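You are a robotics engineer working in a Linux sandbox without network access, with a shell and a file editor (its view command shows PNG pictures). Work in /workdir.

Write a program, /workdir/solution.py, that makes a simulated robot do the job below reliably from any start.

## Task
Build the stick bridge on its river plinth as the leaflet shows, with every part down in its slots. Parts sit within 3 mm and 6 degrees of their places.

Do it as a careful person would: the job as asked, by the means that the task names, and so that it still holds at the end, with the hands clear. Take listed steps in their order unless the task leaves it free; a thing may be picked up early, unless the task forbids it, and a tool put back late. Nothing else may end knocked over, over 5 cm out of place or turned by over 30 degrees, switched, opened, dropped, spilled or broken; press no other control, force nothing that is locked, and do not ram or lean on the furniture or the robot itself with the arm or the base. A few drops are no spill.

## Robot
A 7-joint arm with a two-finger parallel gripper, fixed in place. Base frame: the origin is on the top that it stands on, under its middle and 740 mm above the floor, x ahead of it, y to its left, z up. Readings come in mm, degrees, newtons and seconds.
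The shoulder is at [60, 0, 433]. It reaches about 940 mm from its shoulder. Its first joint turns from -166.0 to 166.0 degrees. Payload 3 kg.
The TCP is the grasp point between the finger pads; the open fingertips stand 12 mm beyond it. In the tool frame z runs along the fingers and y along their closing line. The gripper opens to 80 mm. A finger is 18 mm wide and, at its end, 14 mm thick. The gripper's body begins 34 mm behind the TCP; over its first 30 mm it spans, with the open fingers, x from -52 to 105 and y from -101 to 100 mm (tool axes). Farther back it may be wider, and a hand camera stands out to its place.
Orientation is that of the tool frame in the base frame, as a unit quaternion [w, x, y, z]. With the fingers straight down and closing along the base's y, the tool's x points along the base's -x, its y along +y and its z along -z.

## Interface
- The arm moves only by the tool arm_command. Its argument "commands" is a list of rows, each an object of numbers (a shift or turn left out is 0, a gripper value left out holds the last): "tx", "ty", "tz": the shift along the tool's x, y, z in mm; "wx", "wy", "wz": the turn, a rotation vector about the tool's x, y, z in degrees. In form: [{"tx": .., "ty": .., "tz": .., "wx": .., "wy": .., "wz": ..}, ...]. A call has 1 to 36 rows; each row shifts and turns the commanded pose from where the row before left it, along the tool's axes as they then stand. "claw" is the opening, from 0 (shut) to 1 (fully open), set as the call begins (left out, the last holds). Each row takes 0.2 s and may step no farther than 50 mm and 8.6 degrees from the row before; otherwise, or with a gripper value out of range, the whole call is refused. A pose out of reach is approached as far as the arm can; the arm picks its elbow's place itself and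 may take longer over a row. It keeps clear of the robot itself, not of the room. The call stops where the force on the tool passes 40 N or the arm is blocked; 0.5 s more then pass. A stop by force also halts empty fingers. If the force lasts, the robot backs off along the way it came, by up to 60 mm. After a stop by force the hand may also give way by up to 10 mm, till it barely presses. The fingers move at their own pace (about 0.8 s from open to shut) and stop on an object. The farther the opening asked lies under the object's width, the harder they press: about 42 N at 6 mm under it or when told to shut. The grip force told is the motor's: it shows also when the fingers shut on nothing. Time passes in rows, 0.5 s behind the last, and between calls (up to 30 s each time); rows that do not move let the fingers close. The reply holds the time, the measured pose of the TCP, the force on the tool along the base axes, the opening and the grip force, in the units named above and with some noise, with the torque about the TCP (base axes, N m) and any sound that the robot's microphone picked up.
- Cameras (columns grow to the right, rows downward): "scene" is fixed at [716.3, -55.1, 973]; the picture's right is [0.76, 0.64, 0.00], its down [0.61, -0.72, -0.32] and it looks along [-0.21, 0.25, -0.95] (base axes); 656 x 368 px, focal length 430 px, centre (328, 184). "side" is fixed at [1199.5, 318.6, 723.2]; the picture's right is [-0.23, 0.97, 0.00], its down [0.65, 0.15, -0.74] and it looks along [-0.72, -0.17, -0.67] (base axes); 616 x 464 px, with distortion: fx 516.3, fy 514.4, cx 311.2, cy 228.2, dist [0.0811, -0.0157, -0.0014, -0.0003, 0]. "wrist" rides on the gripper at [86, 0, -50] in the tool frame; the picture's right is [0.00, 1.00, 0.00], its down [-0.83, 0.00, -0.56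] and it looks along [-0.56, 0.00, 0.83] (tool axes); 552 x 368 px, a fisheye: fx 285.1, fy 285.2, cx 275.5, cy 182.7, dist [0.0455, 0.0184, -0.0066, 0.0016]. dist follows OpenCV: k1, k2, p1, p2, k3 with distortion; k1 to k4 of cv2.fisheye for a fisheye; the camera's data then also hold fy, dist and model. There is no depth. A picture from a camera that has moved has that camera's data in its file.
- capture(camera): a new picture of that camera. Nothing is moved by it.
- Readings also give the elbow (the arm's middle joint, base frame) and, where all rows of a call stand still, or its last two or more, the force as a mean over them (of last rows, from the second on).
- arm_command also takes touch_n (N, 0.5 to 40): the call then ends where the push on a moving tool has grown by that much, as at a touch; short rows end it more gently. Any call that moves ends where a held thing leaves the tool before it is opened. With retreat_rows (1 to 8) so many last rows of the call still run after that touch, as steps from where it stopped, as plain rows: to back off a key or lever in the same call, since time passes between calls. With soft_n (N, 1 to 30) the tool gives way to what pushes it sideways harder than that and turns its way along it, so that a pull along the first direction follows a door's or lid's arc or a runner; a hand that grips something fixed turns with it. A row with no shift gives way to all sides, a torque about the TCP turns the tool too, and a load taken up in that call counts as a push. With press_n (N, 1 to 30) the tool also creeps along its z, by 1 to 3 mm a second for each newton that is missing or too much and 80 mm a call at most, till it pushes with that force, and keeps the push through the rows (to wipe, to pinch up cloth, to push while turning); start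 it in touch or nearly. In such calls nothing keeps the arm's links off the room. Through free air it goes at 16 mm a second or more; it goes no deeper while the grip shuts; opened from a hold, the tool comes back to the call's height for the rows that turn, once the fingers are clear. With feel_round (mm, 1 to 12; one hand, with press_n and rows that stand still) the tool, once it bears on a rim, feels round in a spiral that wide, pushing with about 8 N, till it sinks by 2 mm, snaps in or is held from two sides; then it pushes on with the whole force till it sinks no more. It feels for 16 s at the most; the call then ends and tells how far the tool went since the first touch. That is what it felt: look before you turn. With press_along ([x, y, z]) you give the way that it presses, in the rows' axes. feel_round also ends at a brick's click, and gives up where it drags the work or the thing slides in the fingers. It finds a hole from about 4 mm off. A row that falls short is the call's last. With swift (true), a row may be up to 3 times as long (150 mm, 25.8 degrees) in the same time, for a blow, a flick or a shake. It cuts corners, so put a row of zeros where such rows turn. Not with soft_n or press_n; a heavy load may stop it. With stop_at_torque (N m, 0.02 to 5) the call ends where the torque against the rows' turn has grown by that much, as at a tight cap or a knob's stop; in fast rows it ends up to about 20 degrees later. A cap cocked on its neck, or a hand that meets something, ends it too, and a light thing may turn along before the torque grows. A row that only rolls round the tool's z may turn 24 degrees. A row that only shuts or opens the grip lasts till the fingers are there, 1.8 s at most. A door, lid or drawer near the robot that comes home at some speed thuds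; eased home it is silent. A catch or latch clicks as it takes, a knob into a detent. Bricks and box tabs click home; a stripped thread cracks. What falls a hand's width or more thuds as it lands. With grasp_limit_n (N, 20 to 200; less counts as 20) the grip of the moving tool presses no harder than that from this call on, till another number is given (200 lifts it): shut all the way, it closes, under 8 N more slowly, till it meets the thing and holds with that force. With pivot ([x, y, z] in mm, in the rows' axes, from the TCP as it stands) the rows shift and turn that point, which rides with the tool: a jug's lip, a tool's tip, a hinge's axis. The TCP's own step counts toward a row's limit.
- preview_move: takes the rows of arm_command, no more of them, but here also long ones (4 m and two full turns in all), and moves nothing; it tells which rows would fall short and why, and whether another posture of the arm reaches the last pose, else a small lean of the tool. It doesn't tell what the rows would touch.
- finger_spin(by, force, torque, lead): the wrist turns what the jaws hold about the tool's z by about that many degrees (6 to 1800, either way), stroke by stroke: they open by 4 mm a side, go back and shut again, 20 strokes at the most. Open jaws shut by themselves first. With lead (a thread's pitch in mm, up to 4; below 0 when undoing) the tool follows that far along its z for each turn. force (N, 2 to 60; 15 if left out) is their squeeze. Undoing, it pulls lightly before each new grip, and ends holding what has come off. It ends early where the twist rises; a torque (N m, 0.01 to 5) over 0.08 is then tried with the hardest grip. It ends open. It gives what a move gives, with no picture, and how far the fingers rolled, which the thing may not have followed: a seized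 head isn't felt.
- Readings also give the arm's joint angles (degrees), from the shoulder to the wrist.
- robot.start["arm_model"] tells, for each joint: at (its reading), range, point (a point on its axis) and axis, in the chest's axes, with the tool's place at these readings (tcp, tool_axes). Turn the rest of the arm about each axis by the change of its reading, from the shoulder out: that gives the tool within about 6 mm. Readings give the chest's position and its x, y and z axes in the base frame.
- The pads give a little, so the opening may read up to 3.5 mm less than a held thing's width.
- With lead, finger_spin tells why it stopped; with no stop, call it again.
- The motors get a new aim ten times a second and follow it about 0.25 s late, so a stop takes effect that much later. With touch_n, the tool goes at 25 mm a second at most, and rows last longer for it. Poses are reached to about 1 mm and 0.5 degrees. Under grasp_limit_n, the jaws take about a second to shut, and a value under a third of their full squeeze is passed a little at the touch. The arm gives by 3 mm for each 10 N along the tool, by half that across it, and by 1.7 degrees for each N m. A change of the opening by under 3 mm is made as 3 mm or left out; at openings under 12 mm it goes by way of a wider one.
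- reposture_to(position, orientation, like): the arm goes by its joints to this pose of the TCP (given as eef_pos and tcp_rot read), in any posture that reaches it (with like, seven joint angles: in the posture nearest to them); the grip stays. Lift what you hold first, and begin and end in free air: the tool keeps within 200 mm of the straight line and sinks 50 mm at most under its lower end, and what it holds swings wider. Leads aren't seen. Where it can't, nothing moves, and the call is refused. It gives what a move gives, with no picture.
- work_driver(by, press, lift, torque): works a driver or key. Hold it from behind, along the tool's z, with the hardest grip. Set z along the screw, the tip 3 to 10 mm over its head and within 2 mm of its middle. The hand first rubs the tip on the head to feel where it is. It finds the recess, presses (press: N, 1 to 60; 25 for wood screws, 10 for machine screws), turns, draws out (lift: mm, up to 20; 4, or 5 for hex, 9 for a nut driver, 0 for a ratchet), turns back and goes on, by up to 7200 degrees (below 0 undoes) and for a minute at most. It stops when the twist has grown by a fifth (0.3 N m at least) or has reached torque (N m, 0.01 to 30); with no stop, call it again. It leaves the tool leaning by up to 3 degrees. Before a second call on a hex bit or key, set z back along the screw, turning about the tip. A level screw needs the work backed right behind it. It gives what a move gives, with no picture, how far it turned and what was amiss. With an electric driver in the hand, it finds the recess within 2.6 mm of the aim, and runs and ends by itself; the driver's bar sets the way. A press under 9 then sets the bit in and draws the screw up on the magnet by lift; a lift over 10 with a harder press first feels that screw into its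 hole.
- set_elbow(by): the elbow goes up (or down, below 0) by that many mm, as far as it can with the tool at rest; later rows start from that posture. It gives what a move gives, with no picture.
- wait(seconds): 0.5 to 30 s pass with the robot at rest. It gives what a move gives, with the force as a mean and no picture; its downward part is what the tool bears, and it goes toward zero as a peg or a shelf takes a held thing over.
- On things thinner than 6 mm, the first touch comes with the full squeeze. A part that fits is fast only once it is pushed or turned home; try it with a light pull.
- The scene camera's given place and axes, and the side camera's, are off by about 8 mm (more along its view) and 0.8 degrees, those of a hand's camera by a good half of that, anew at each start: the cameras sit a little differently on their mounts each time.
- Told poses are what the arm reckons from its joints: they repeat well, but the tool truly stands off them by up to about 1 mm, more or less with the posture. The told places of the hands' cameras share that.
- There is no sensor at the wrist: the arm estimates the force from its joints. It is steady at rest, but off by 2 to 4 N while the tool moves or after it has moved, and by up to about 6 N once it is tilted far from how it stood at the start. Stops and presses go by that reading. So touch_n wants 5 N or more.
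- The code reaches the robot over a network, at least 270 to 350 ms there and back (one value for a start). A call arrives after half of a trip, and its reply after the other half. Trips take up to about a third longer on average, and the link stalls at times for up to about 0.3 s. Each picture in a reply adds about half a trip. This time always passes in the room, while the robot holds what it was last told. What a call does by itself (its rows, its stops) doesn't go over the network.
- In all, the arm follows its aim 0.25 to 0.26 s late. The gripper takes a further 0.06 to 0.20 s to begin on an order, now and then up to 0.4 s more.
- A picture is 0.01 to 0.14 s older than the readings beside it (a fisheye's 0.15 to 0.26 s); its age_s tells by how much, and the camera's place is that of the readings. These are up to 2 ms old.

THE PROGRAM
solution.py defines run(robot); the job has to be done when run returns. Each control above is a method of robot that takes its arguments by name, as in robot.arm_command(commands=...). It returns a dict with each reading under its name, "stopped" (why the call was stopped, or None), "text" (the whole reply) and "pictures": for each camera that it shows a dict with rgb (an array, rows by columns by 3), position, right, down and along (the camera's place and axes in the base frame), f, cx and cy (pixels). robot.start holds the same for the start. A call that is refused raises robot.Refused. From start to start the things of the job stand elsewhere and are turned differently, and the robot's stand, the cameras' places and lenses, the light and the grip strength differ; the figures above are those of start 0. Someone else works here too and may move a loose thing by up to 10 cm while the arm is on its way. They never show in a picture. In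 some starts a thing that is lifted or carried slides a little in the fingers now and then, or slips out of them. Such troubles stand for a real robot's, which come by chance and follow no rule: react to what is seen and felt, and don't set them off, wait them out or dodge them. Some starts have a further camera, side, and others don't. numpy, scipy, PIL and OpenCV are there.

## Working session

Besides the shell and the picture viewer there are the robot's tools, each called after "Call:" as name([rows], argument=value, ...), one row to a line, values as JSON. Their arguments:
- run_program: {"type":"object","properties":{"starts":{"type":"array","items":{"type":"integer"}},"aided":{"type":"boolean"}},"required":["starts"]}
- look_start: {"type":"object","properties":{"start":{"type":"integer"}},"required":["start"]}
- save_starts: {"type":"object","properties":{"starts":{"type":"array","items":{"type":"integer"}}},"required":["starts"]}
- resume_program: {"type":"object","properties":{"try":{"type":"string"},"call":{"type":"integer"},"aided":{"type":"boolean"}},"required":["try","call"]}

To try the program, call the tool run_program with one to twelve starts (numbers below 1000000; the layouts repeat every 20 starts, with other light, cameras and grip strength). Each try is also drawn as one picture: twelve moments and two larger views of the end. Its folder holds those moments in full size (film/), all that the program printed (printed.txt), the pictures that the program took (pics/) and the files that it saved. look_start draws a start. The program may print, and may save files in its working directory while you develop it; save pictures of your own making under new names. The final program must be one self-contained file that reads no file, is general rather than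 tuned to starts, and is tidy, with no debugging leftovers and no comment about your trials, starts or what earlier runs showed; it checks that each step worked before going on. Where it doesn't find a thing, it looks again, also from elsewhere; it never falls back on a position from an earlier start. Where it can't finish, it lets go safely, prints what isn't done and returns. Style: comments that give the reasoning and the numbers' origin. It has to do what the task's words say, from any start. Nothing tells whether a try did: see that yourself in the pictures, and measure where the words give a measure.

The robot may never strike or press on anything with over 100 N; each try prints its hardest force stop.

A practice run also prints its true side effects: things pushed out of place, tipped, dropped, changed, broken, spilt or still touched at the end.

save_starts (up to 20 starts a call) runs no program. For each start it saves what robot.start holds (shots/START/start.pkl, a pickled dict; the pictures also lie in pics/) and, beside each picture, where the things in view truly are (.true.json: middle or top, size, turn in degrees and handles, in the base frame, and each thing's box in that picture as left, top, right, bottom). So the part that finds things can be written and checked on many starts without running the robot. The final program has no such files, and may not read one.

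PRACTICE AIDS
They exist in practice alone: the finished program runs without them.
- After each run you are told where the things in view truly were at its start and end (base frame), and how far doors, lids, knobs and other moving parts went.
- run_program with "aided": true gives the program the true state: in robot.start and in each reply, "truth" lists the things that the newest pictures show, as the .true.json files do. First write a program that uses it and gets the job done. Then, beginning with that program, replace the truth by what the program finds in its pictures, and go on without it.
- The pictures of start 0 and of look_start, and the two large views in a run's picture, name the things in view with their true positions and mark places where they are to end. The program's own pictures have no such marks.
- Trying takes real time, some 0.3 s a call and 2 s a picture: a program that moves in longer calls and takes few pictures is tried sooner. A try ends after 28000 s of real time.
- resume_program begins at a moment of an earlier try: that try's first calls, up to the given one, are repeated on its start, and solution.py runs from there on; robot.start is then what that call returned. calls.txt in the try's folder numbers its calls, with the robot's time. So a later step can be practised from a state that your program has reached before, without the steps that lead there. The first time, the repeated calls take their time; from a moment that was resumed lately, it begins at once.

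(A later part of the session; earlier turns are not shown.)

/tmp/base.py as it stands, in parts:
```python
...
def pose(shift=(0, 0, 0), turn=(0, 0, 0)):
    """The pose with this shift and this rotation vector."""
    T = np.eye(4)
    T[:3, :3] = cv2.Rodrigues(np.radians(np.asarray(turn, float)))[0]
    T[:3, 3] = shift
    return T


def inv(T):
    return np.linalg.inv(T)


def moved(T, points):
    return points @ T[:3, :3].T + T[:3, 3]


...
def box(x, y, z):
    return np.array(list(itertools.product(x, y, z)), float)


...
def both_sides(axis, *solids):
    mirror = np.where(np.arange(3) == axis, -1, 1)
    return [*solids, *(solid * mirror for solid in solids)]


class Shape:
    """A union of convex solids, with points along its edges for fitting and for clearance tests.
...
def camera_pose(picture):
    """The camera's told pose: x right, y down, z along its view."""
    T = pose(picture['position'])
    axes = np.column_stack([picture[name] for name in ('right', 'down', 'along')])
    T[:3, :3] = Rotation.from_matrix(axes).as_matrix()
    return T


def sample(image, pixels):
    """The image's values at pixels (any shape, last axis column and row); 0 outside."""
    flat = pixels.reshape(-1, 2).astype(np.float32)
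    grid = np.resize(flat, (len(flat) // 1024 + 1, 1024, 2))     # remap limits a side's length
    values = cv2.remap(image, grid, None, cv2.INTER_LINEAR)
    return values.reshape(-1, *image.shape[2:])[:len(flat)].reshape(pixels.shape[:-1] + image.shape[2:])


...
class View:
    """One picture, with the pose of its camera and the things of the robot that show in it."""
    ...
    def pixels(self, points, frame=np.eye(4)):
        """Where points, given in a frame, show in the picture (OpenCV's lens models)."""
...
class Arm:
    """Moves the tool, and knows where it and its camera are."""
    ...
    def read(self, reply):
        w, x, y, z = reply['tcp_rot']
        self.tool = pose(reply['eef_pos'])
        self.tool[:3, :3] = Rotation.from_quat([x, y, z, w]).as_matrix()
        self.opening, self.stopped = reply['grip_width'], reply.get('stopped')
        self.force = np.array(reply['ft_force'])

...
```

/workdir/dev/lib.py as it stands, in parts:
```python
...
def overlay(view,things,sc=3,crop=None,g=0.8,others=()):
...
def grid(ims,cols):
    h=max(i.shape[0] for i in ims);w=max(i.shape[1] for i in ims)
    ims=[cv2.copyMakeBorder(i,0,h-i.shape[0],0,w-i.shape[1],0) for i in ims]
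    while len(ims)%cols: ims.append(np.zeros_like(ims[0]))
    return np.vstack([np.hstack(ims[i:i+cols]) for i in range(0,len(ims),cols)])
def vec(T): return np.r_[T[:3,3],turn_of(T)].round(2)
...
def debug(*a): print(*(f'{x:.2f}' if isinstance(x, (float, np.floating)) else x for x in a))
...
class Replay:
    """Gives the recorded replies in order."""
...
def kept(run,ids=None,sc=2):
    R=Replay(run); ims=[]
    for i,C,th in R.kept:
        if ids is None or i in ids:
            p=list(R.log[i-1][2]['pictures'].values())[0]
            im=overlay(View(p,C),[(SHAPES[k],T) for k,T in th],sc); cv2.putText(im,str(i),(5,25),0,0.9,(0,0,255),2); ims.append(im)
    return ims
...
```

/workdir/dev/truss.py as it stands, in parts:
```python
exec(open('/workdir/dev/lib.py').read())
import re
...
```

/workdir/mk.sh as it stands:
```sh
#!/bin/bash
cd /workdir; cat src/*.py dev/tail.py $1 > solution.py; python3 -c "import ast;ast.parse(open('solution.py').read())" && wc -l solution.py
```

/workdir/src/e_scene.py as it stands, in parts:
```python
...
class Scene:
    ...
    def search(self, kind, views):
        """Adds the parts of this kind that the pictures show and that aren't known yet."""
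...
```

View /workdir/pics/a.png

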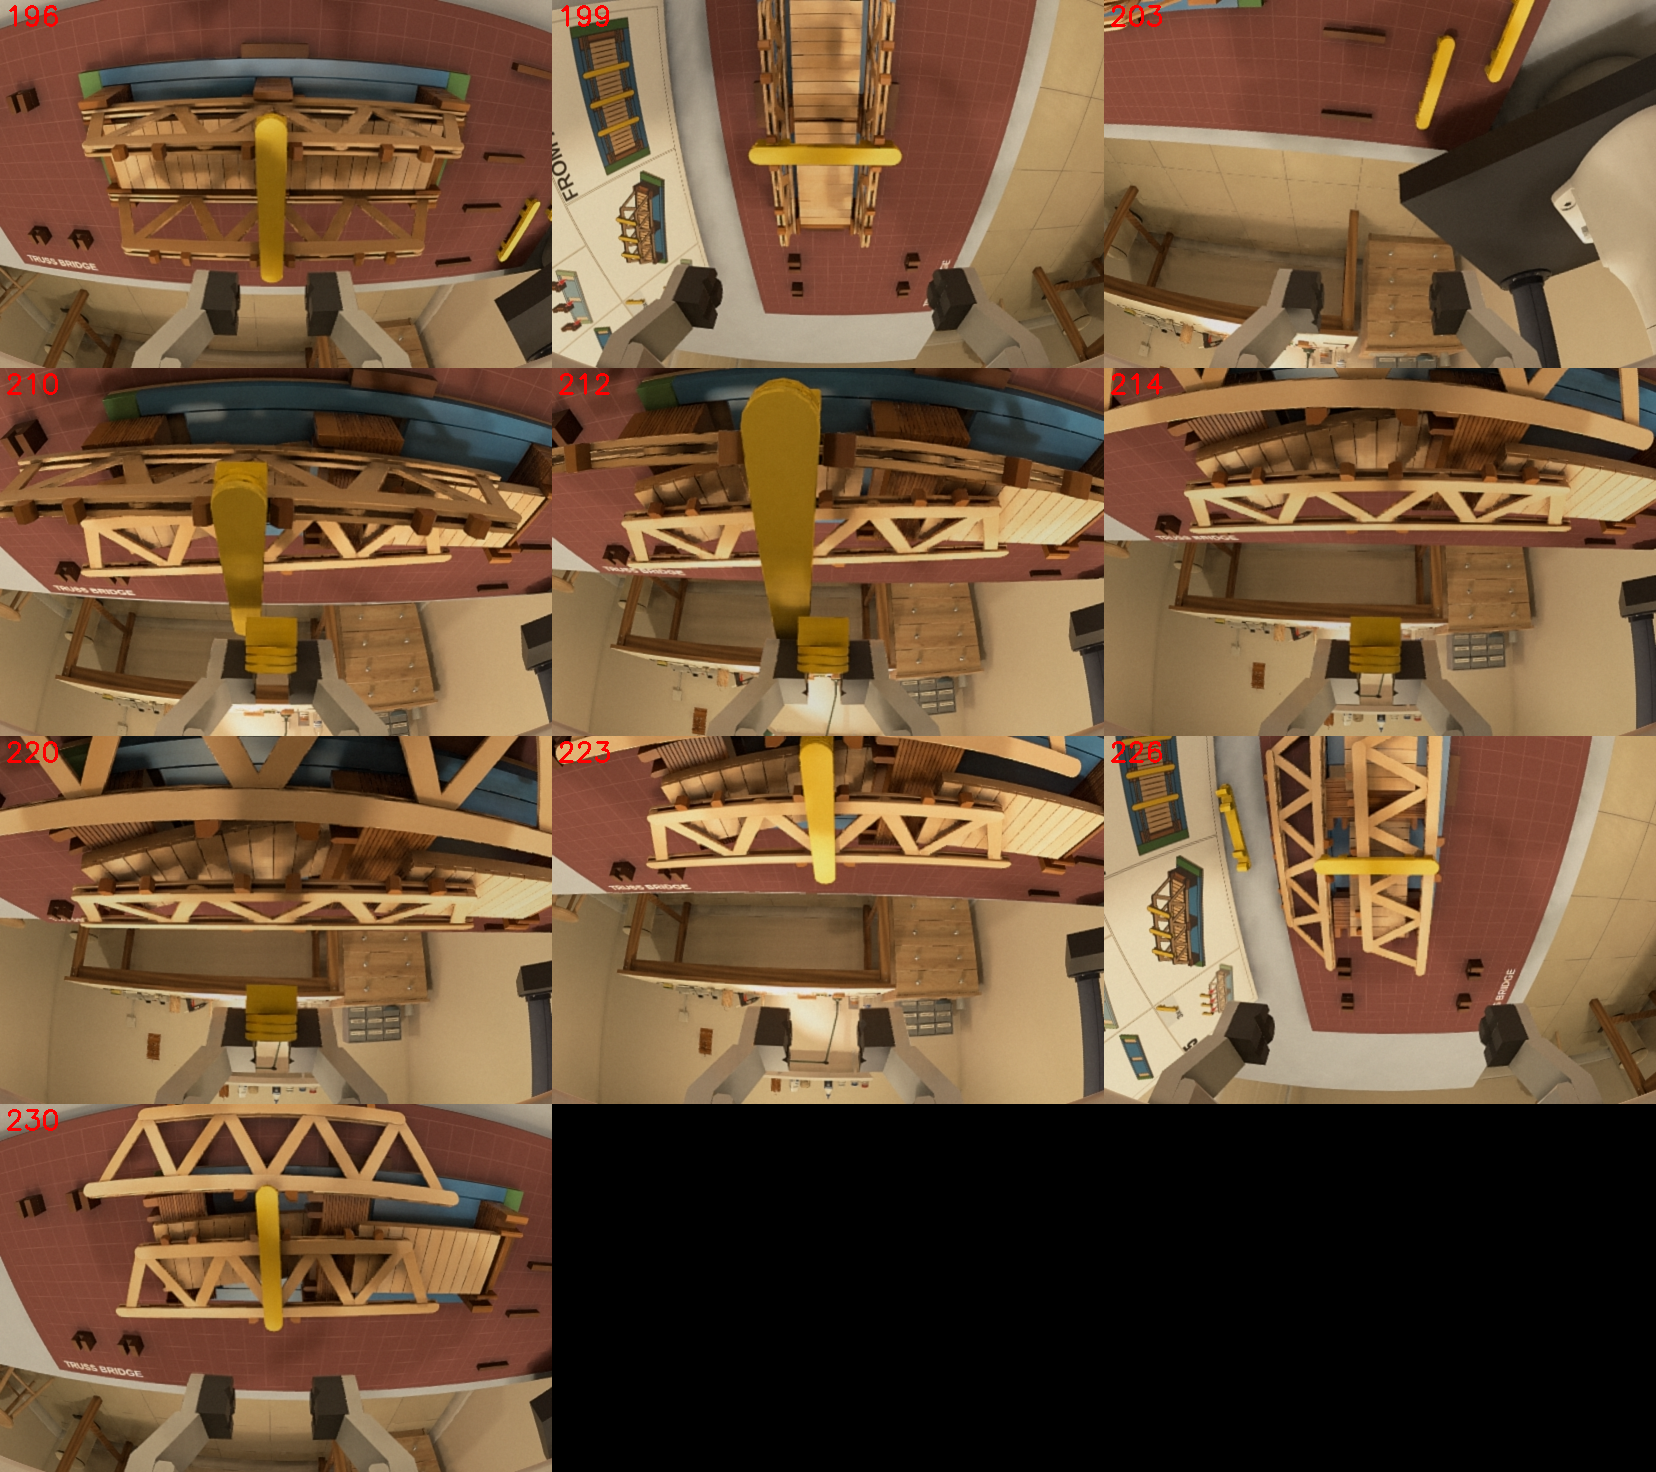

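```bash
cd /workdir; cat > /tmp/a.py <<'E'
exec(open('dev/lib.py').read())
R=Replay('019_start43')
for i,(n,k,r) in enumerate(R.log,1):
    if i in (200,201,202,204,207,208):
        print(i,r['text'][:1200].replace('\n',' | '))
        if 'tcp_rot' in r:
            w,x,y,z=r['tcp_rot']; M=Rotation.from_quat([x,y,z,w]).as_matrix(); print('   z axis',M[:,2].round(3),'y',M[:,1].round(3))
print(R.start['arm_model'])
E
python3 /tmp/a.py; sed -n 198,212p runs/019_start43/calls.txt | cut -c1-200
```

```text
200 every row is in reach
201 t: 317.3 | eef_pos: [246.0, 165.1, 223.9] | tcp_rot: [-0.042, 0.939, -0.314, -0.134] | ft_force: [1.3, 0.0, 0.1] | torque: [0.04, 0.12, -0.02] | grip_width: 39.8 | finger_force: 0.2 | joint angles: [161.3, 44.4, -111.5, 173.7, 70.7, 62.0, -158.2] | elbow: [-104.0, 137.0, 679.9] | out of reach, approached as far as the arm can: row 15 (row 15: the arm would meet the robot's body; short by 18.0 mm and 7.0 degrees) | joints allow a turn about the tool's z of: [0.0, -50.0] | chest position: [-0.1, -0.1, 433.1] | chest axes: [[1.0, 0.0, 0.0], [0.0, 1.0, 0.0], [0.0, 0.0, 1.0]]
   z axis [-0.225  0.163 -0.961] y [-0.601 -0.799  0.005]
202 t: 318.4 | eef_pos: [246.0, 165.1, 223.8] | tcp_rot: [-0.042, 0.939, -0.314, -0.134] | ft_force: [1.9, 0.0, 0.0] | torque: [0.07, 0.17, -0.01] | grip_width: 39.8 | finger_force: 0.0 | joint angles: [161.3, 44.4, -111.5, 173.7, 70.7, 62.0, -158.1] | elbow: [-104.0, 137.0, 679.9] | out of reach, approached as far as the arm can: row 1 (row 1: the arm would meet the robot's body; short by 38.0 mm and 6.0 degrees) | joints allow a turn about the tool's z of: [0.0, -50.0] | chest position: [-0.1, -0.1, 433.1] | chest axes: [[1.0, 0.0, 0.0], [0.0, 1.0, 0.0], [0.0, 0.0, 1.0]]
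   z axis [-0.225  0.163 -0.961] y [-0.601 -0.799  0.005]
204 t: 321.5 | eef_pos: [195.6, 139.7, 52.3] | tcp_rot: [-0.023, 0.977, -0.129, -0.17] | ft_force: [1.5, 0.0, 1.5] | torque: [0.17, 0.16, -0.01] | grip_width: 39.8 | finger_force: 0.1 | joint angles: [113.8, 48.3, -46.5, 163.3, 106.7, 56.0, -202.9] | elbow: [5.1, 274.9, 601.0] | joints allow a turn about the tool's z of: [10.0, -10.0] | chest position: [-0.1, -0.1, 433.1] | chest axes: [[1.0, 0.0, 0.0], [0.0, 1.0, 0.0], [0.0, 0.0, 1.0]]
   z axis [-0.326  0.089 -0.941] y [-0.26  -0.966 -0.001]
207 t: 326.2 | eef_pos: [196.2, 138.9, 143.1] | tcp_rot: [-0.017, 0.976, -0.129, -0.174] | ft_force: [0.9, 0.6, -0.2] | torque: [-0.16, 0.24, 0.03] | grip_width: 11.4 | finger_force: 24.6 | joint angles: [144.0, 42.9, -80.1, 173.8, 87.9, 61.9, -188.5] | elbow: [-73.9, 198.1, 655.0] | out of reach, approached as far as the arm can: row 3 (row 3: the arm would meet the robot's body; short by 3.0 mm and 0.0 degrees) | joints allow a turn about the tool's z of: [300.0, -20.0] | chest position: [0.0, -0.2, 433.1] | chest axes: [[1.0, -0.0001, 0.0], [0.0001, 1.0, 0.0], [0.0, 0.0, 1.0]]
   z axis [-0.335  0.078 -0.939] y [-0.258 -0.966  0.012]
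208 t: 329.1 | eef_pos: [521.3, 308.8, 146.5] | tcp_rot: [-0.065, 0.91, -0.376, -0.163] | ft_force: [-0.4, -0.1, -1.2] | torque: [-0.06, 0.05, -0.06] | grip_width: 11.4 | finger_force: 23.9 | joint angles: [88.0, 61.9, -64.9, 114.3, 81.1, 75.6, -153.7] | elbow: [144.9, 292.1, 551.0] | joints allow a turn about the tool's z of: [270.0, -50.0] | chest position: [-0.1, -0.1, 433.1] | chest axes: [[1.0, 0.0, 0.0], [0.0, 1.0, 0.0], [0.0, 0.0, 1.0]]
   z axis [-0.248  0.241 -0.938] y [-0.705 -0.709  0.004]
{'at': [44.75, -4.81, 3.41, 147.94, 0.41, 36.91, 47.82], 'range': [[-164.0, 164.0], [-99.0, 99.0], [-164.0, 164.0], [6.0, 174.0], [-164.0, 164.0], [-33.0, 179.0], [-209.0, 119.0]], 'point': [[60.0, 0.0, 0.0], [60.0, 0.0, 0.0], [41.2, -18.6, 314.9], [96.0, 42.6, 321.8], [294.7, 262.5, 64.1], [294.7, 262.5, 64.1], [353.8, 327.6, -43.0]], 'axis': [[0.0, 0.0, 1.0], [-0.704, 0.7102, 0.0], [-0.0595, -0.059, 0.9965], [-0.7448, 0.6673, -0.005], [0.4032, 0.4441, -0.8001], [-0.741, 0.6715, -0.0007], [-0.0001, -0.0012, -1.0]], 'slides': [False, False, False, False, False, False, False], 'tcp': [353.8, 327.4, -143.0], 'tool_axes': [[-1.0, 0.0001, 0.0001], [0.0001, 1.0, -0.0012], [-0.0001, -0.0012, -1.0]]}
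198 310.5 s arm_command
199 310.9 s capture
200 313.4 s preview_move
201 317.3 s arm_command
202 318.4 s arm_command
203 318.7 s capture
204 321.5 s arm_command
205 322.9 s arm_command
206 324.4 s arm_command
207 326.2 s arm_command
208 329.1 s arm_command
209 330.2 s arm_command
210 330.5 s capture
211 332.1 s arm_command
212 332.5 s capture
```

```bash
cd /workdir; cat src/a_geometry.py src/b_vision.py src/d_arm.py > /tmp/base.py; cat /tmp/base.py - > solution.py <<'E'

def run(robot):
    p=robot.capture(camera='wrist')
    p=robot.capture(camera='scene')
E
grep -n "TAKE tie" -A6 runs/014_start21/debug.txt runs/014_start21/printed.txt 2>/dev/null | grep -v regist | cut -c1-170 | head -30
```

```text
runs/014_start21/debug.txt:107:[163] TAKE tie at (280, 55, 20) for tie at (0, 0, 88) of the plinth 180 0 0 0
runs/014_start21/debug.txt-108-[166]   close look [-0.26  0.77 -0.27  0.01 -0.13  0.4 ] 0.88
runs/014_start21/debug.txt-109-[169]   gripped 11.10 [ 0.22  0.52  0.45  0.34 -0.19 -0.07]
runs/014_start21/debug.txt-111-[173]   in hand tie [-0.4   0.49 -0.44  0.18  0.28  0.  ] 0.78
runs/014_start21/debug.txt-112-[175]   pushed to [ 0.32 -0.26 -0.91  0.02  0.2  -0.14] [-1.7 -2.1  8.2]
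--
runs/014_start21/debug.txt:118:[180] TAKE tie at (189, 147, 20) for tie at (-57, 0, 88) of the plinth 180 0 -20 30
runs/014_start21/debug.txt-119-[183]   close look [-0.01  0.73 -0.62 -0.06 -0.15 -0.29] 0.83
runs/014_start21/debug.txt-120-[186]   gripped 11.10 [ 0.12  0.12 -0.31 -0.24 -0.05  0.05]
runs/014_start21/debug.txt-122-[190]   in hand tie [ 0.95 -0.08 -0.71  0.13  0.16 -0.42] 0.77
runs/014_start21/debug.txt-123-[195]   pushed to [ 0.93  0.04 -0.36 -0.1  -0.05 -0.11] [-2.  -3.1  5.7]
--
runs/014_start21/debug.txt:129:[200] TAKE tie at (199, 65, 20) for tie at (57, 0, 88) of the plinth 0 10 30 15
runs/014_start21/debug.txt-130-[203]   close look [-0.14  1.39 -0.16  0.11  0.01  0.39] 0.96
runs/014_start21/debug.txt-131-[207]   gripped 11.10 [ 0.25 -0.35 -0.03 -0.31 -0.12 -0.13]
runs/014_start21/debug.txt-133-[211]   in hand tie [-0.96 -0.04 -0.67  0.07 -0.16 -0.11] 0.99
runs/014_start21/debug.txt-134-[216]   pushed to [-0.1   0.56 -0.44  0.15 -0.08 -0.35] [-3.  -4.1  9.9]
```

Call:
resume_program(try="019_start43", call=207)

```text
start 43: the program ran to its end; ended at 327 s after 2 calls; force stops 0; side effects: tb tie0 is still touched; picture: runs/020_start43/film.png
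truly, at the start (base frame, mm): bridge pier middle [466.0, 453.0, 39.0], turned -45.0 degrees; bridge pier middle [381.0, 368.0, 39.0], turned -45.0 degrees; bridge pier middle [296.0, 283.0, 39.0], turned -45.0 degrees; road deck middle [236.0, 205.0, 31.0], turned -45.0 degrees; road deck middle [338.0, 103.0, 31.0], turned -45.0 degrees; side truss middle [597.0, 457.0, 57.0], turned -45.0 degrees; side truss middle [643.0, 503.0, 57.0], turned -45.0 degrees; cross tie middle [189.0, 148.0, 26.0], turned -135.0 degrees; cross tie middle [281.0, 56.0, 26.0], turned -135.0 degrees; cross tie middle [199.0, 66.0, 26.0], turned -135.0 degrees; red craft board middle [441.0, 308.0, 18.0], turned -135.0 degrees; river plinth middle [473.0, 276.0, 25.0], turned -135.0 degrees
truly, at the end (base frame, mm): bridge pier middle [554.0, 357.0, 43.0], turned 45.0 degrees; bridge pier middle [474.0, 277.0, 43.0], turned 45.0 degrees; bridge pier middle [393.0, 196.0, 43.0], turned 45.0 degrees; road deck middle [434.0, 237.0, 57.0], turned -135.0 degrees; road deck middle [514.0, 317.0, 57.0], turned -135.0 degrees; side truss middle [497.0, 253.0, 83.0], turned -135.0 degrees; side truss middle [450.0, 300.0, 83.0], turned -135.0 degrees; cross tie middle [188.0, 141.0, 127.0], turned -106.0 degrees; cross tie middle [474.0, 277.0, 114.0], turned -135.0 degrees; cross tie middle [199.0, 66.0, 26.0], turned -135.0 degrees; red craft board middle [441.0, 308.0, 18.0], turned -135.0 degrees; river plinth middle [474.0, 276.0, 25.0], turned -135.0 degrees
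```

```bash
cd /workdir; ./mk.sh; ls runs/020_start43/pics; cat > /tmp/a.py <<'E'
import cv2,glob,numpy as np
fs=sorted(glob.glob('runs/020_start43/pics/*wrist.png'))[-1:]+sorted(glob.glob('runs/020_start43/pics/*scene.png'))[-1:]
ims=[cv2.resize(cv2.imread(f),None,fx=1.5,fy=1.5) for f in fs]
cv2.imwrite('pics/a.png',np.hstack(ims))
E
python3 /tmp/a.py
```

```text
1258 solution.py
244_wrist.json
244_wrist.png
245_scene.json
245_scene.png
```

View /workdir/pics/a.png

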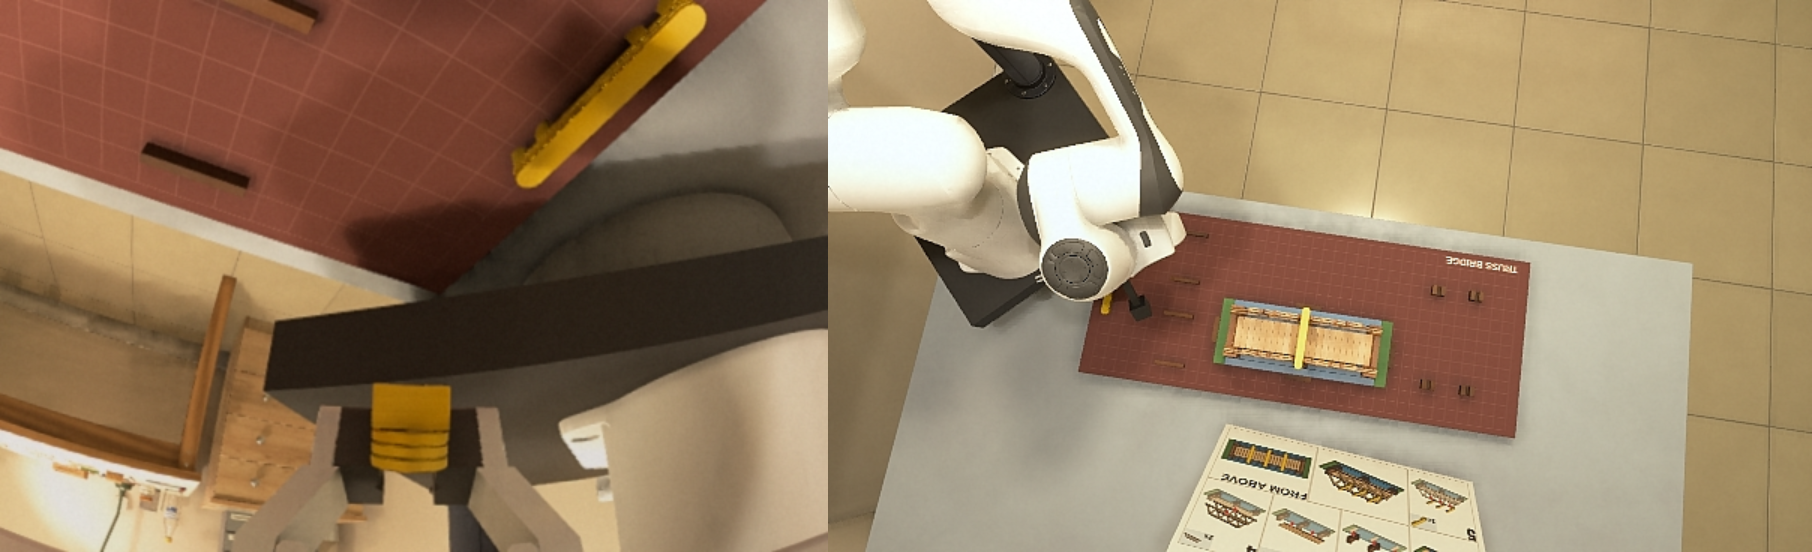

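```bash
cd /workdir; grep -h -B2 "RETRY moved" runs/019_start46/debug.txt runs/019_start51/debug.txt | cut -c1-200; grep -h "close look" runs/019_*/debug.txt runs/014_*/debug.txt | awk '{print $NF}' | sort -n | head -20 | tr '\n' ' '; echo; grep -h TAKE runs/019_*/debug.txt runs/014_*/debug.txt | awk '{print $3,$(NF-2),$(NF-1),$NF}' | sort | uniq -c; cat dev/orth.py; grep -h "slipped" -B4 runs/019_start41/debug.txt runs/014_start22/debug.txt | cut -c1-160
```

```text
[110] TAKE deck at (738, -228, 27) for deck at (57, 0, 34) of the plinth 0 0 0 0
[113]   close look [ 0.12  0.15  0.24  0.03 -0.11  0.32] 0.49
[113] RETRY moved: deck at (738, -228, 27)
--
[144] TAKE truss at (305, -151, 27) for truss at (0, 33, 34) of the plinth 0 -28.50 0 0
[147]   close look [-0.28 -0.17 -0.13 -0.49 -0.05 -0.26] 0.49
[147] RETRY moved: truss at (305, -151, 27)
--
[186] TAKE truss at (239, -151, 27) for truss at (0, -33, 34) of the plinth 0 -28.50 0 0
[189]   close look [ 0.37  0.55 -0.07 -0.52  0.11 -0.33] 0.48
[189] RETRY moved: truss at (239, -151, 27)
--
[203] TAKE tie at (421, 714, 18) for tie at (-57, 0, 88) of the plinth 0 10 20 0
[206]   close look [ 2.76 -5.03  0.   -0.01 -0.01  3.08] 0.32
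[206] RETRY moved: tie at (421, 714, 18)
0.09 0.12 0.15 0.29 0.31 0.31 0.32 0.36 0.38 0.38 0.38 0.38 0.48 0.49 0.49 0.51 0.52 0.52 0.53 0.53 
      4 deck 0 -10 0
     32 deck 0 0 0
      1 pier -15 10 0
     41 pier 0 0 0
     17 pier 33 0 0
      2 pier 33 10 0
      1 tie -10 -20 -30
      2 tie -10 -20 30
      1 tie 0 -20 30
     18 tie 0 0 0
      3 tie 0 10 0
      1 tie 0 10 15
      2 tie 0 20 0
      2 tie 0 20 15
      1 tie 0 30 -30
      2 tie 0 30 15
      2 tie 0 30 30
      3 tie 0 40 -30
      2 tie 0 40 15
      3 tie 0 40 45
      1 tie 10 0 0
      2 tie 10 20 0
      1 tie 10 20 15
      1 tie 10 30 -15
      3 tie 10 30 15
      1 tie 10 40 -15
      1 tie 10 40 0
     36 truss -28.50 0 0
from gridfit import *
O=pickle.load(open('dev/posed.pkl','rb'))
def view(i,org,U,V,u0,u1,v0,v1,s,g=0.7,tick=5):
    p,C=O[i];U=np.array(U,float);V=np.array(V,float)
    im=ortho(p,C[:3,:3],C[:3,3],B+org+u0*U+v1*V,U,-V,u1-u0,v1-v0,s)
    im=np.clip((im/255.)**g*265,0,255).astype(np.uint8)
    ov=im.copy()
    for u in range(u0,u1):
        if u%tick==0:
            cv2.line(ov,((u-u0)*s,0),((u-u0)*s,im.shape[0]),(255,255,0),1)
            if u%(2*tick)==0: cv2.putText(im,str(u),((u-u0)*s+2,12),0,0.42,(255,255,255),1);cv2.putText(ov,str(u),((u-u0)*s+2,12),0,0.42,(255,255,255),1)
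    for v in range(v0,v1):
        if v%tick==0:
            cv2.line(ov,(0,(v1-v)*s),(im.shape[1],(v1-v)*s),(255,255,0),1)
            for k in (im,ov): cv2.putText(k,str(v),(2,(v1-v)*s-2),0,0.42,(255,255,255),1)
    return cv2.addWeighted(im,0.7,ov,0.3,0)
[93] TAKE deck at (338, 104, 26) for deck at (-57, 0, 34) of the plinth 180 0 0 0
[96]   close look [ 0.56 -0.12  1.03 -0.   -0.09 -0.08] 0.82
[99]   gripped 50.00 [-0.33 -0.36  0.45  0.08  0.01  0.07]
[100]      ! arm_command stopped in row 2: the held thing left the tool; the commande  [0.4, -0.2, -1.3]
[100] RETRY the deck at (339, 103, 77) slipped out of the fingers
--
[40] TAKE pier at (574, 162, 18) for pier at (0, 0, 4) of the plinth 0 0 0 0
[43]   close look [ 0.79  0.51  0.32  0.09  0.07 -0.17] 0.84
[46]   gripped 21.60 [-0.01 -0.16  0.67  0.18  0.09  0.35]
[48]      ! arm_command stopped in row 8: the held thing left the tool; the commande  [2.1, -1.5, 1.1]
[48] RETRY the pier at (511, 225, 66) slipped out of the fingers
```

```bash
cd /workdir; for r in runs/019_* runs/014_*; do echo -n "$r: "; python3 - $r <<'E'
import sys,re,numpy as np
L=open(sys.argv[1]+'/debug.txt').read().split('\n')
def last(tag,k=-1): return [float(l.split()[k]) for l in L if tag in l]
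cal=[float(re.search(r'\] (0\.\d+) \(',l).group(1)) for l in L if 'calibrated' in l]
def q(v): return '%.2f/%.2f'%(np.min(v),np.median(v)) if v else '-'
print('cal',cal,'reg',q(last('registered')),'close',q(last('close look')),'hand',q(last('in hand')),'placed',q(last('placed')))
E
done; cat > /tmp/a.py <<'E'
exec(open('dev/lib.py').read())
R=Replay('019_start42')
ks=[k for k in R.kept][-12:]
ims=[]
for i,C,th in R.kept:
    pass
sel=[k for k in R.kept if len(R.log[k[0]-1][2]['pictures'])][-9:]
for i,C,th in sel:
    v=View(list(R.log[i-1][2]['pictures'].values())[0],C); P=th[0][1]
    print(i,vec(inv(P)@C))
for kind,T in R.kept[0][2]: print(kind,vec(inv(R.kept[0][2][0][1])@T))
E
python3 /tmp/a.py
```

```text
runs/019_start40: cal [0.89] reg 0.52/0.69 close 0.53/0.76 hand 0.60/0.78 placed 0.54/0.78
runs/019_start41: cal [0.89] reg 0.10/0.70 close 0.31/0.81 hand 0.52/0.78 placed 0.58/0.71
runs/019_start42: cal [0.9] reg 0.56/0.76 close 0.64/0.74 hand 0.67/0.87 placed 0.62/0.84
runs/019_start43: cal [0.9] reg 0.11/0.73 close 0.29/0.81 hand 0.58/0.83 placed 0.62/0.76
runs/019_start46: cal [0.87] reg 0.45/0.66 close 0.48/0.69 hand 0.55/0.82 placed 0.48/0.72
runs/019_start49: cal [0.91] reg 0.58/0.77 close 0.67/0.89 hand 0.64/0.85 placed 0.62/0.83
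runs/019_start51: cal [0.85] reg 0.46/0.67 close 0.32/0.71 hand 0.57/0.78 placed 0.57/0.76
runs/019_start55: cal [0.93] reg 0.51/0.73 close 0.59/0.81 hand 0.59/0.74 placed 0.60/0.76
runs/014_start20: cal [0.9] reg 0.47/0.77 close 0.57/0.80 hand 0.64/0.87 placed 0.59/0.90
runs/014_start21: cal [0.9] reg 0.49/0.78 close 0.64/0.86 hand 0.60/0.80 placed 0.63/0.84
runs/014_start22: cal [0.9] reg 0.70/0.81 close 0.12/0.38 hand 0.77/0.90 placed 0.83/0.86
runs/014_start23: cal [0.89] reg 0.48/0.73 close 0.56/0.77 hand 0.52/0.66 placed 0.58/0.81
runs/014_start25: cal [0.91] reg 0.60/0.81 close 0.65/0.87 hand 0.64/0.84 placed 0.64/0.89
runs/014_start26: cal [0.89] reg 0.52/0.75 close 0.09/0.74 hand 0.62/0.81 placed 0.57/0.81
runs/014_start29: cal [0.88] reg 0.49/0.71 close 0.15/0.72 hand 0.56/0.86 placed 0.54/0.77
runs/014_start31: cal [0.89] reg 0.49/0.69 close 0.53/0.73 hand 0.55/0.77 placed 0.56/0.77
runs/014_start35: cal [0.91] reg 0.27/0.55 close 0.52/0.81 hand 0.52/0.77 placed 0.59/0.87
runs/014_start37: cal [0.94] reg 0.64/0.77 close 0.66/0.84 hand 0.57/0.85 placed 0.56/0.87
203 [-83.02  -1.92 252.55 108.25 107.81  32.78]
214 [ -51.87  -49.13  204.82    0.25 -179.49   -6.76]
220 [ -52.6   -48.55  186.87   -0.85 -179.59   -6.74]
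223 [ -52.62  -48.29  231.67   -0.9  -179.56   -6.89]
226 [-139.41   -2.92  251.84  108.3   107.46   33.34]
240 [  62.08  -33.74  212.22   -0.11 -179.51    9.45]
246 [ 60.94 -34.07 194.64   0.22 179.78  -8.85]
249 [ 60.61 -34.53 238.36   0.19 179.79  -8.68]
252 [-25.78  -3.74 251.41 108.34 107.72  33.4 ]
plinth [-0. -0.  0.  0. -0. -0.]
tie [344.27 -44.04  -0.42  -0.02  -0.08  89.79]
tie [293.78  20.27  -0.31  -0.08   0.02  90.12]
tie [ 294.02 -110.6    -0.86    0.03   -0.1    89.89]
deck [219.02  27.72   7.43  -0.4   -0.1   89.75]
deck [ 219.32 -116.93    6.94   -0.29   -0.24   90.  ]
pier [  -0.05 -130.17   -0.33   -0.35   -0.21   -0.19]
pier [-114.32   -1.05   21.26   -0.24    0.19   90.13]
pier [ 120.2  -130.18   -0.65   -0.13   -0.1     0.03]
truss [-215.37  -39.93    7.87   -0.04   -0.37   89.98]
truss [-280.87  -40.18    8.21    0.42   -0.25   89.9 ]
```

```bash
cd /workdir; cat > /tmp/a.py <<'E'
exec(open('dev/lib.py').read())
R=Replay('019_start42')
arm=Arm(R); 
i0,C0,th=R.kept[0]; P=th[0][1]
def ortho(v,z,x0,x1,y0,y1,s=4):
    x,y=np.meshgrid(np.arange(x0,x1,1/s),np.arange(y1,y0,-1/s))
    pts=moved(P,np.stack([x,y,np.full(x.shape,z)],-1))
    im=sample(v.picture['rgb'].astype(np.float32),v.pixels(pts))[...,::-1]
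    im=np.clip((im/255)**0.6*255,0,255).astype(np.uint8).copy()
    for u in range(x0,x1,10): cv2.line(im,((u-x0)*s,0),((u-x0)*s,8),(255,255,255)); cv2.putText(im,str(u),((u-x0)*s,20),0,0.35,(255,255,255))
    for u in range(y0,y1,10): cv2.line(im,(0,(y1-u)*s),(8,(y1-u)*s),(255,255,255)); cv2.putText(im,str(u),(10,(y1-u)*s),0,0.35,(255,255,255))
    return im
# mount from a kept view
p=list(R.log[i0-1][2]['pictures'].values())[0]
M=inv(camera_pose(p))@C0
caps=[(i,View(list(r['pictures'].values())[0],camera_pose(list(r['pictures'].values())[0])@M)) for i,(n,k,r) in enumerate(R.log,1) if n=='capture' and k['camera']=='wrist']
for i,v in caps[-22:]: print(i,vec(inv(P)@v.camera)[:3])
d=dict(caps)
ims=[ortho(d[226],8,150,300,-180,90,3),ortho(d[252],8,150,300,-180,90,3)]
pickle.dump((P,[(i,v.picture,v.camera) for i,v in caps]),open('/tmp/caps.pkl','wb'))
cv2.imwrite('pics/a.png',grid(ims,2))
E
python3 /tmp/a.py
```

```text
158 [  4.43 -50.09 221.74]
162 [-276.42 -154.05  158.89]
169 [-111.94  -37.95  159.6 ]
172 [-111.24  -37.44  139.16]
175 [-112.08  -36.67  181.66]
178 [   4.2  -117.03  220.32]
182 [316.94 -51.23 121.37]
189 [  5.57 -75.27 182.57]
191 [  3.82 -71.68 184.42]
197 [  5.03 -72.36 167.59]
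200 [  4.62 -71.87 211.99]
203 [-82.21  -2.98 251.91]
207 [ 309.59 -158.33  142.11]
214 [-51.23 -49.09 203.69]
220 [-52.03 -48.64 185.79]
223 [-51.87 -48.28 230.69]
226 [-138.56   -4.16  251.52]
230 [369.74 -67.42 149.12]
240 [ 62.46 -33.82 210.81]
246 [ 61.31 -34.22 193.13]
249 [ 61.12 -34.5  236.83]
252 [-25.2   -5.08 251.08]
```

```bash
cd /workdir; cat > /tmp/b.py <<'E'
exec(open('dev/lib.py').read())
P,caps=pickle.load(open('/tmp/caps.pkl','rb'))
d={i:View(p,C) for i,p,C in caps}
print([(i,tuple(vec(inv(P)@v.camera)[:3].round().astype(int))) for i,v in d.items() if i<160][8:])
RACKS={'deck':Shape(both_sides(0,box((40,46),(-23,23),(-8,0)))),
 'truss':Shape(both_sides(0,box((62,76),(-8,8),(-8,0)),*both_sides(1,box((62,76),(4,8),(0,9)))))}
th=[(RACKS['deck'],P@pose((218,y,8),(0,0,90))) for y in (27,-117)]+[(RACKS['truss'],P@pose((x,-40,8),(0,0,90))) for x in (-215,-280)]
ims=[overlay(d[i],th,2,g=0.6) for i in (207,182,162,230)]
cv2.imwrite('pics/a.png',grid(ims,2))
E
python3 /tmp/b.py
```

```text
[(30, (np.int64(-111), np.int64(-51), np.int64(107))), (36, (np.int64(-112), np.int64(-51), np.int64(89))), (39, (np.int64(-111), np.int64(-51), np.int64(132))), (42, (np.int64(-197), np.int64(-3), np.int64(180))), (46, (np.int64(-84), np.int64(-133), np.int64(113))), (53, (np.int64(4), np.int64(-84), np.int64(92))), (59, (np.int64(4), np.int64(-85), np.int64(79))), (62, (np.int64(3), np.int64(-84), np.int64(123))), (65, (np.int64(-83), np.int64(-6), np.int64(184))), (69, (np.int64(37), np.int64(-135), np.int64(114))), (76, (np.int64(116), np.int64(-84), np.int64(90))), (82, (np.int64(118), np.int64(-83), np.int64(73))), (85, (np.int64(117), np.int64(-83), np.int64(117))), (88, (np.int64(31), np.int64(-4), np.int64(180))), (92, (np.int64(222), np.int64(-56), np.int64(106))),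 (99, (np.int64(-141), np.int64(-4), np.int64(106))), (105, (np.int64(-139), np.int64(-4), np.int64(87))), (108, (np.int64(-139), np.int64(-4), np.int64(129))), (111, (np.int64(-55), np.int64(-83), np.int64(194))), (115, (np.int64(223), np.int64(-202), np.int64(105))), (124, (np.int64(-26), np.int64(-5), np.int64(107))), (130, (np.int64(-25), np.int64(-5), np.int64(86))), (133, (np.int64(-26), np.int64(-4), np.int64(129))), (136, (np.int64(62), np.int64(-84), np.int64(195))), (140, (np.int64(-212), np.int64(-153), np.int64(158))), (149, (np.int64(-112), np.int64(28), np.int64(159))), (152, (np.int64(-110), np.int64(29), np.int64(139))), (155, (np.int64(-110), np.int64(30), np.int64(183))), (158, (np.int64(4), np.int64(-50), np.int64(222)))]
```

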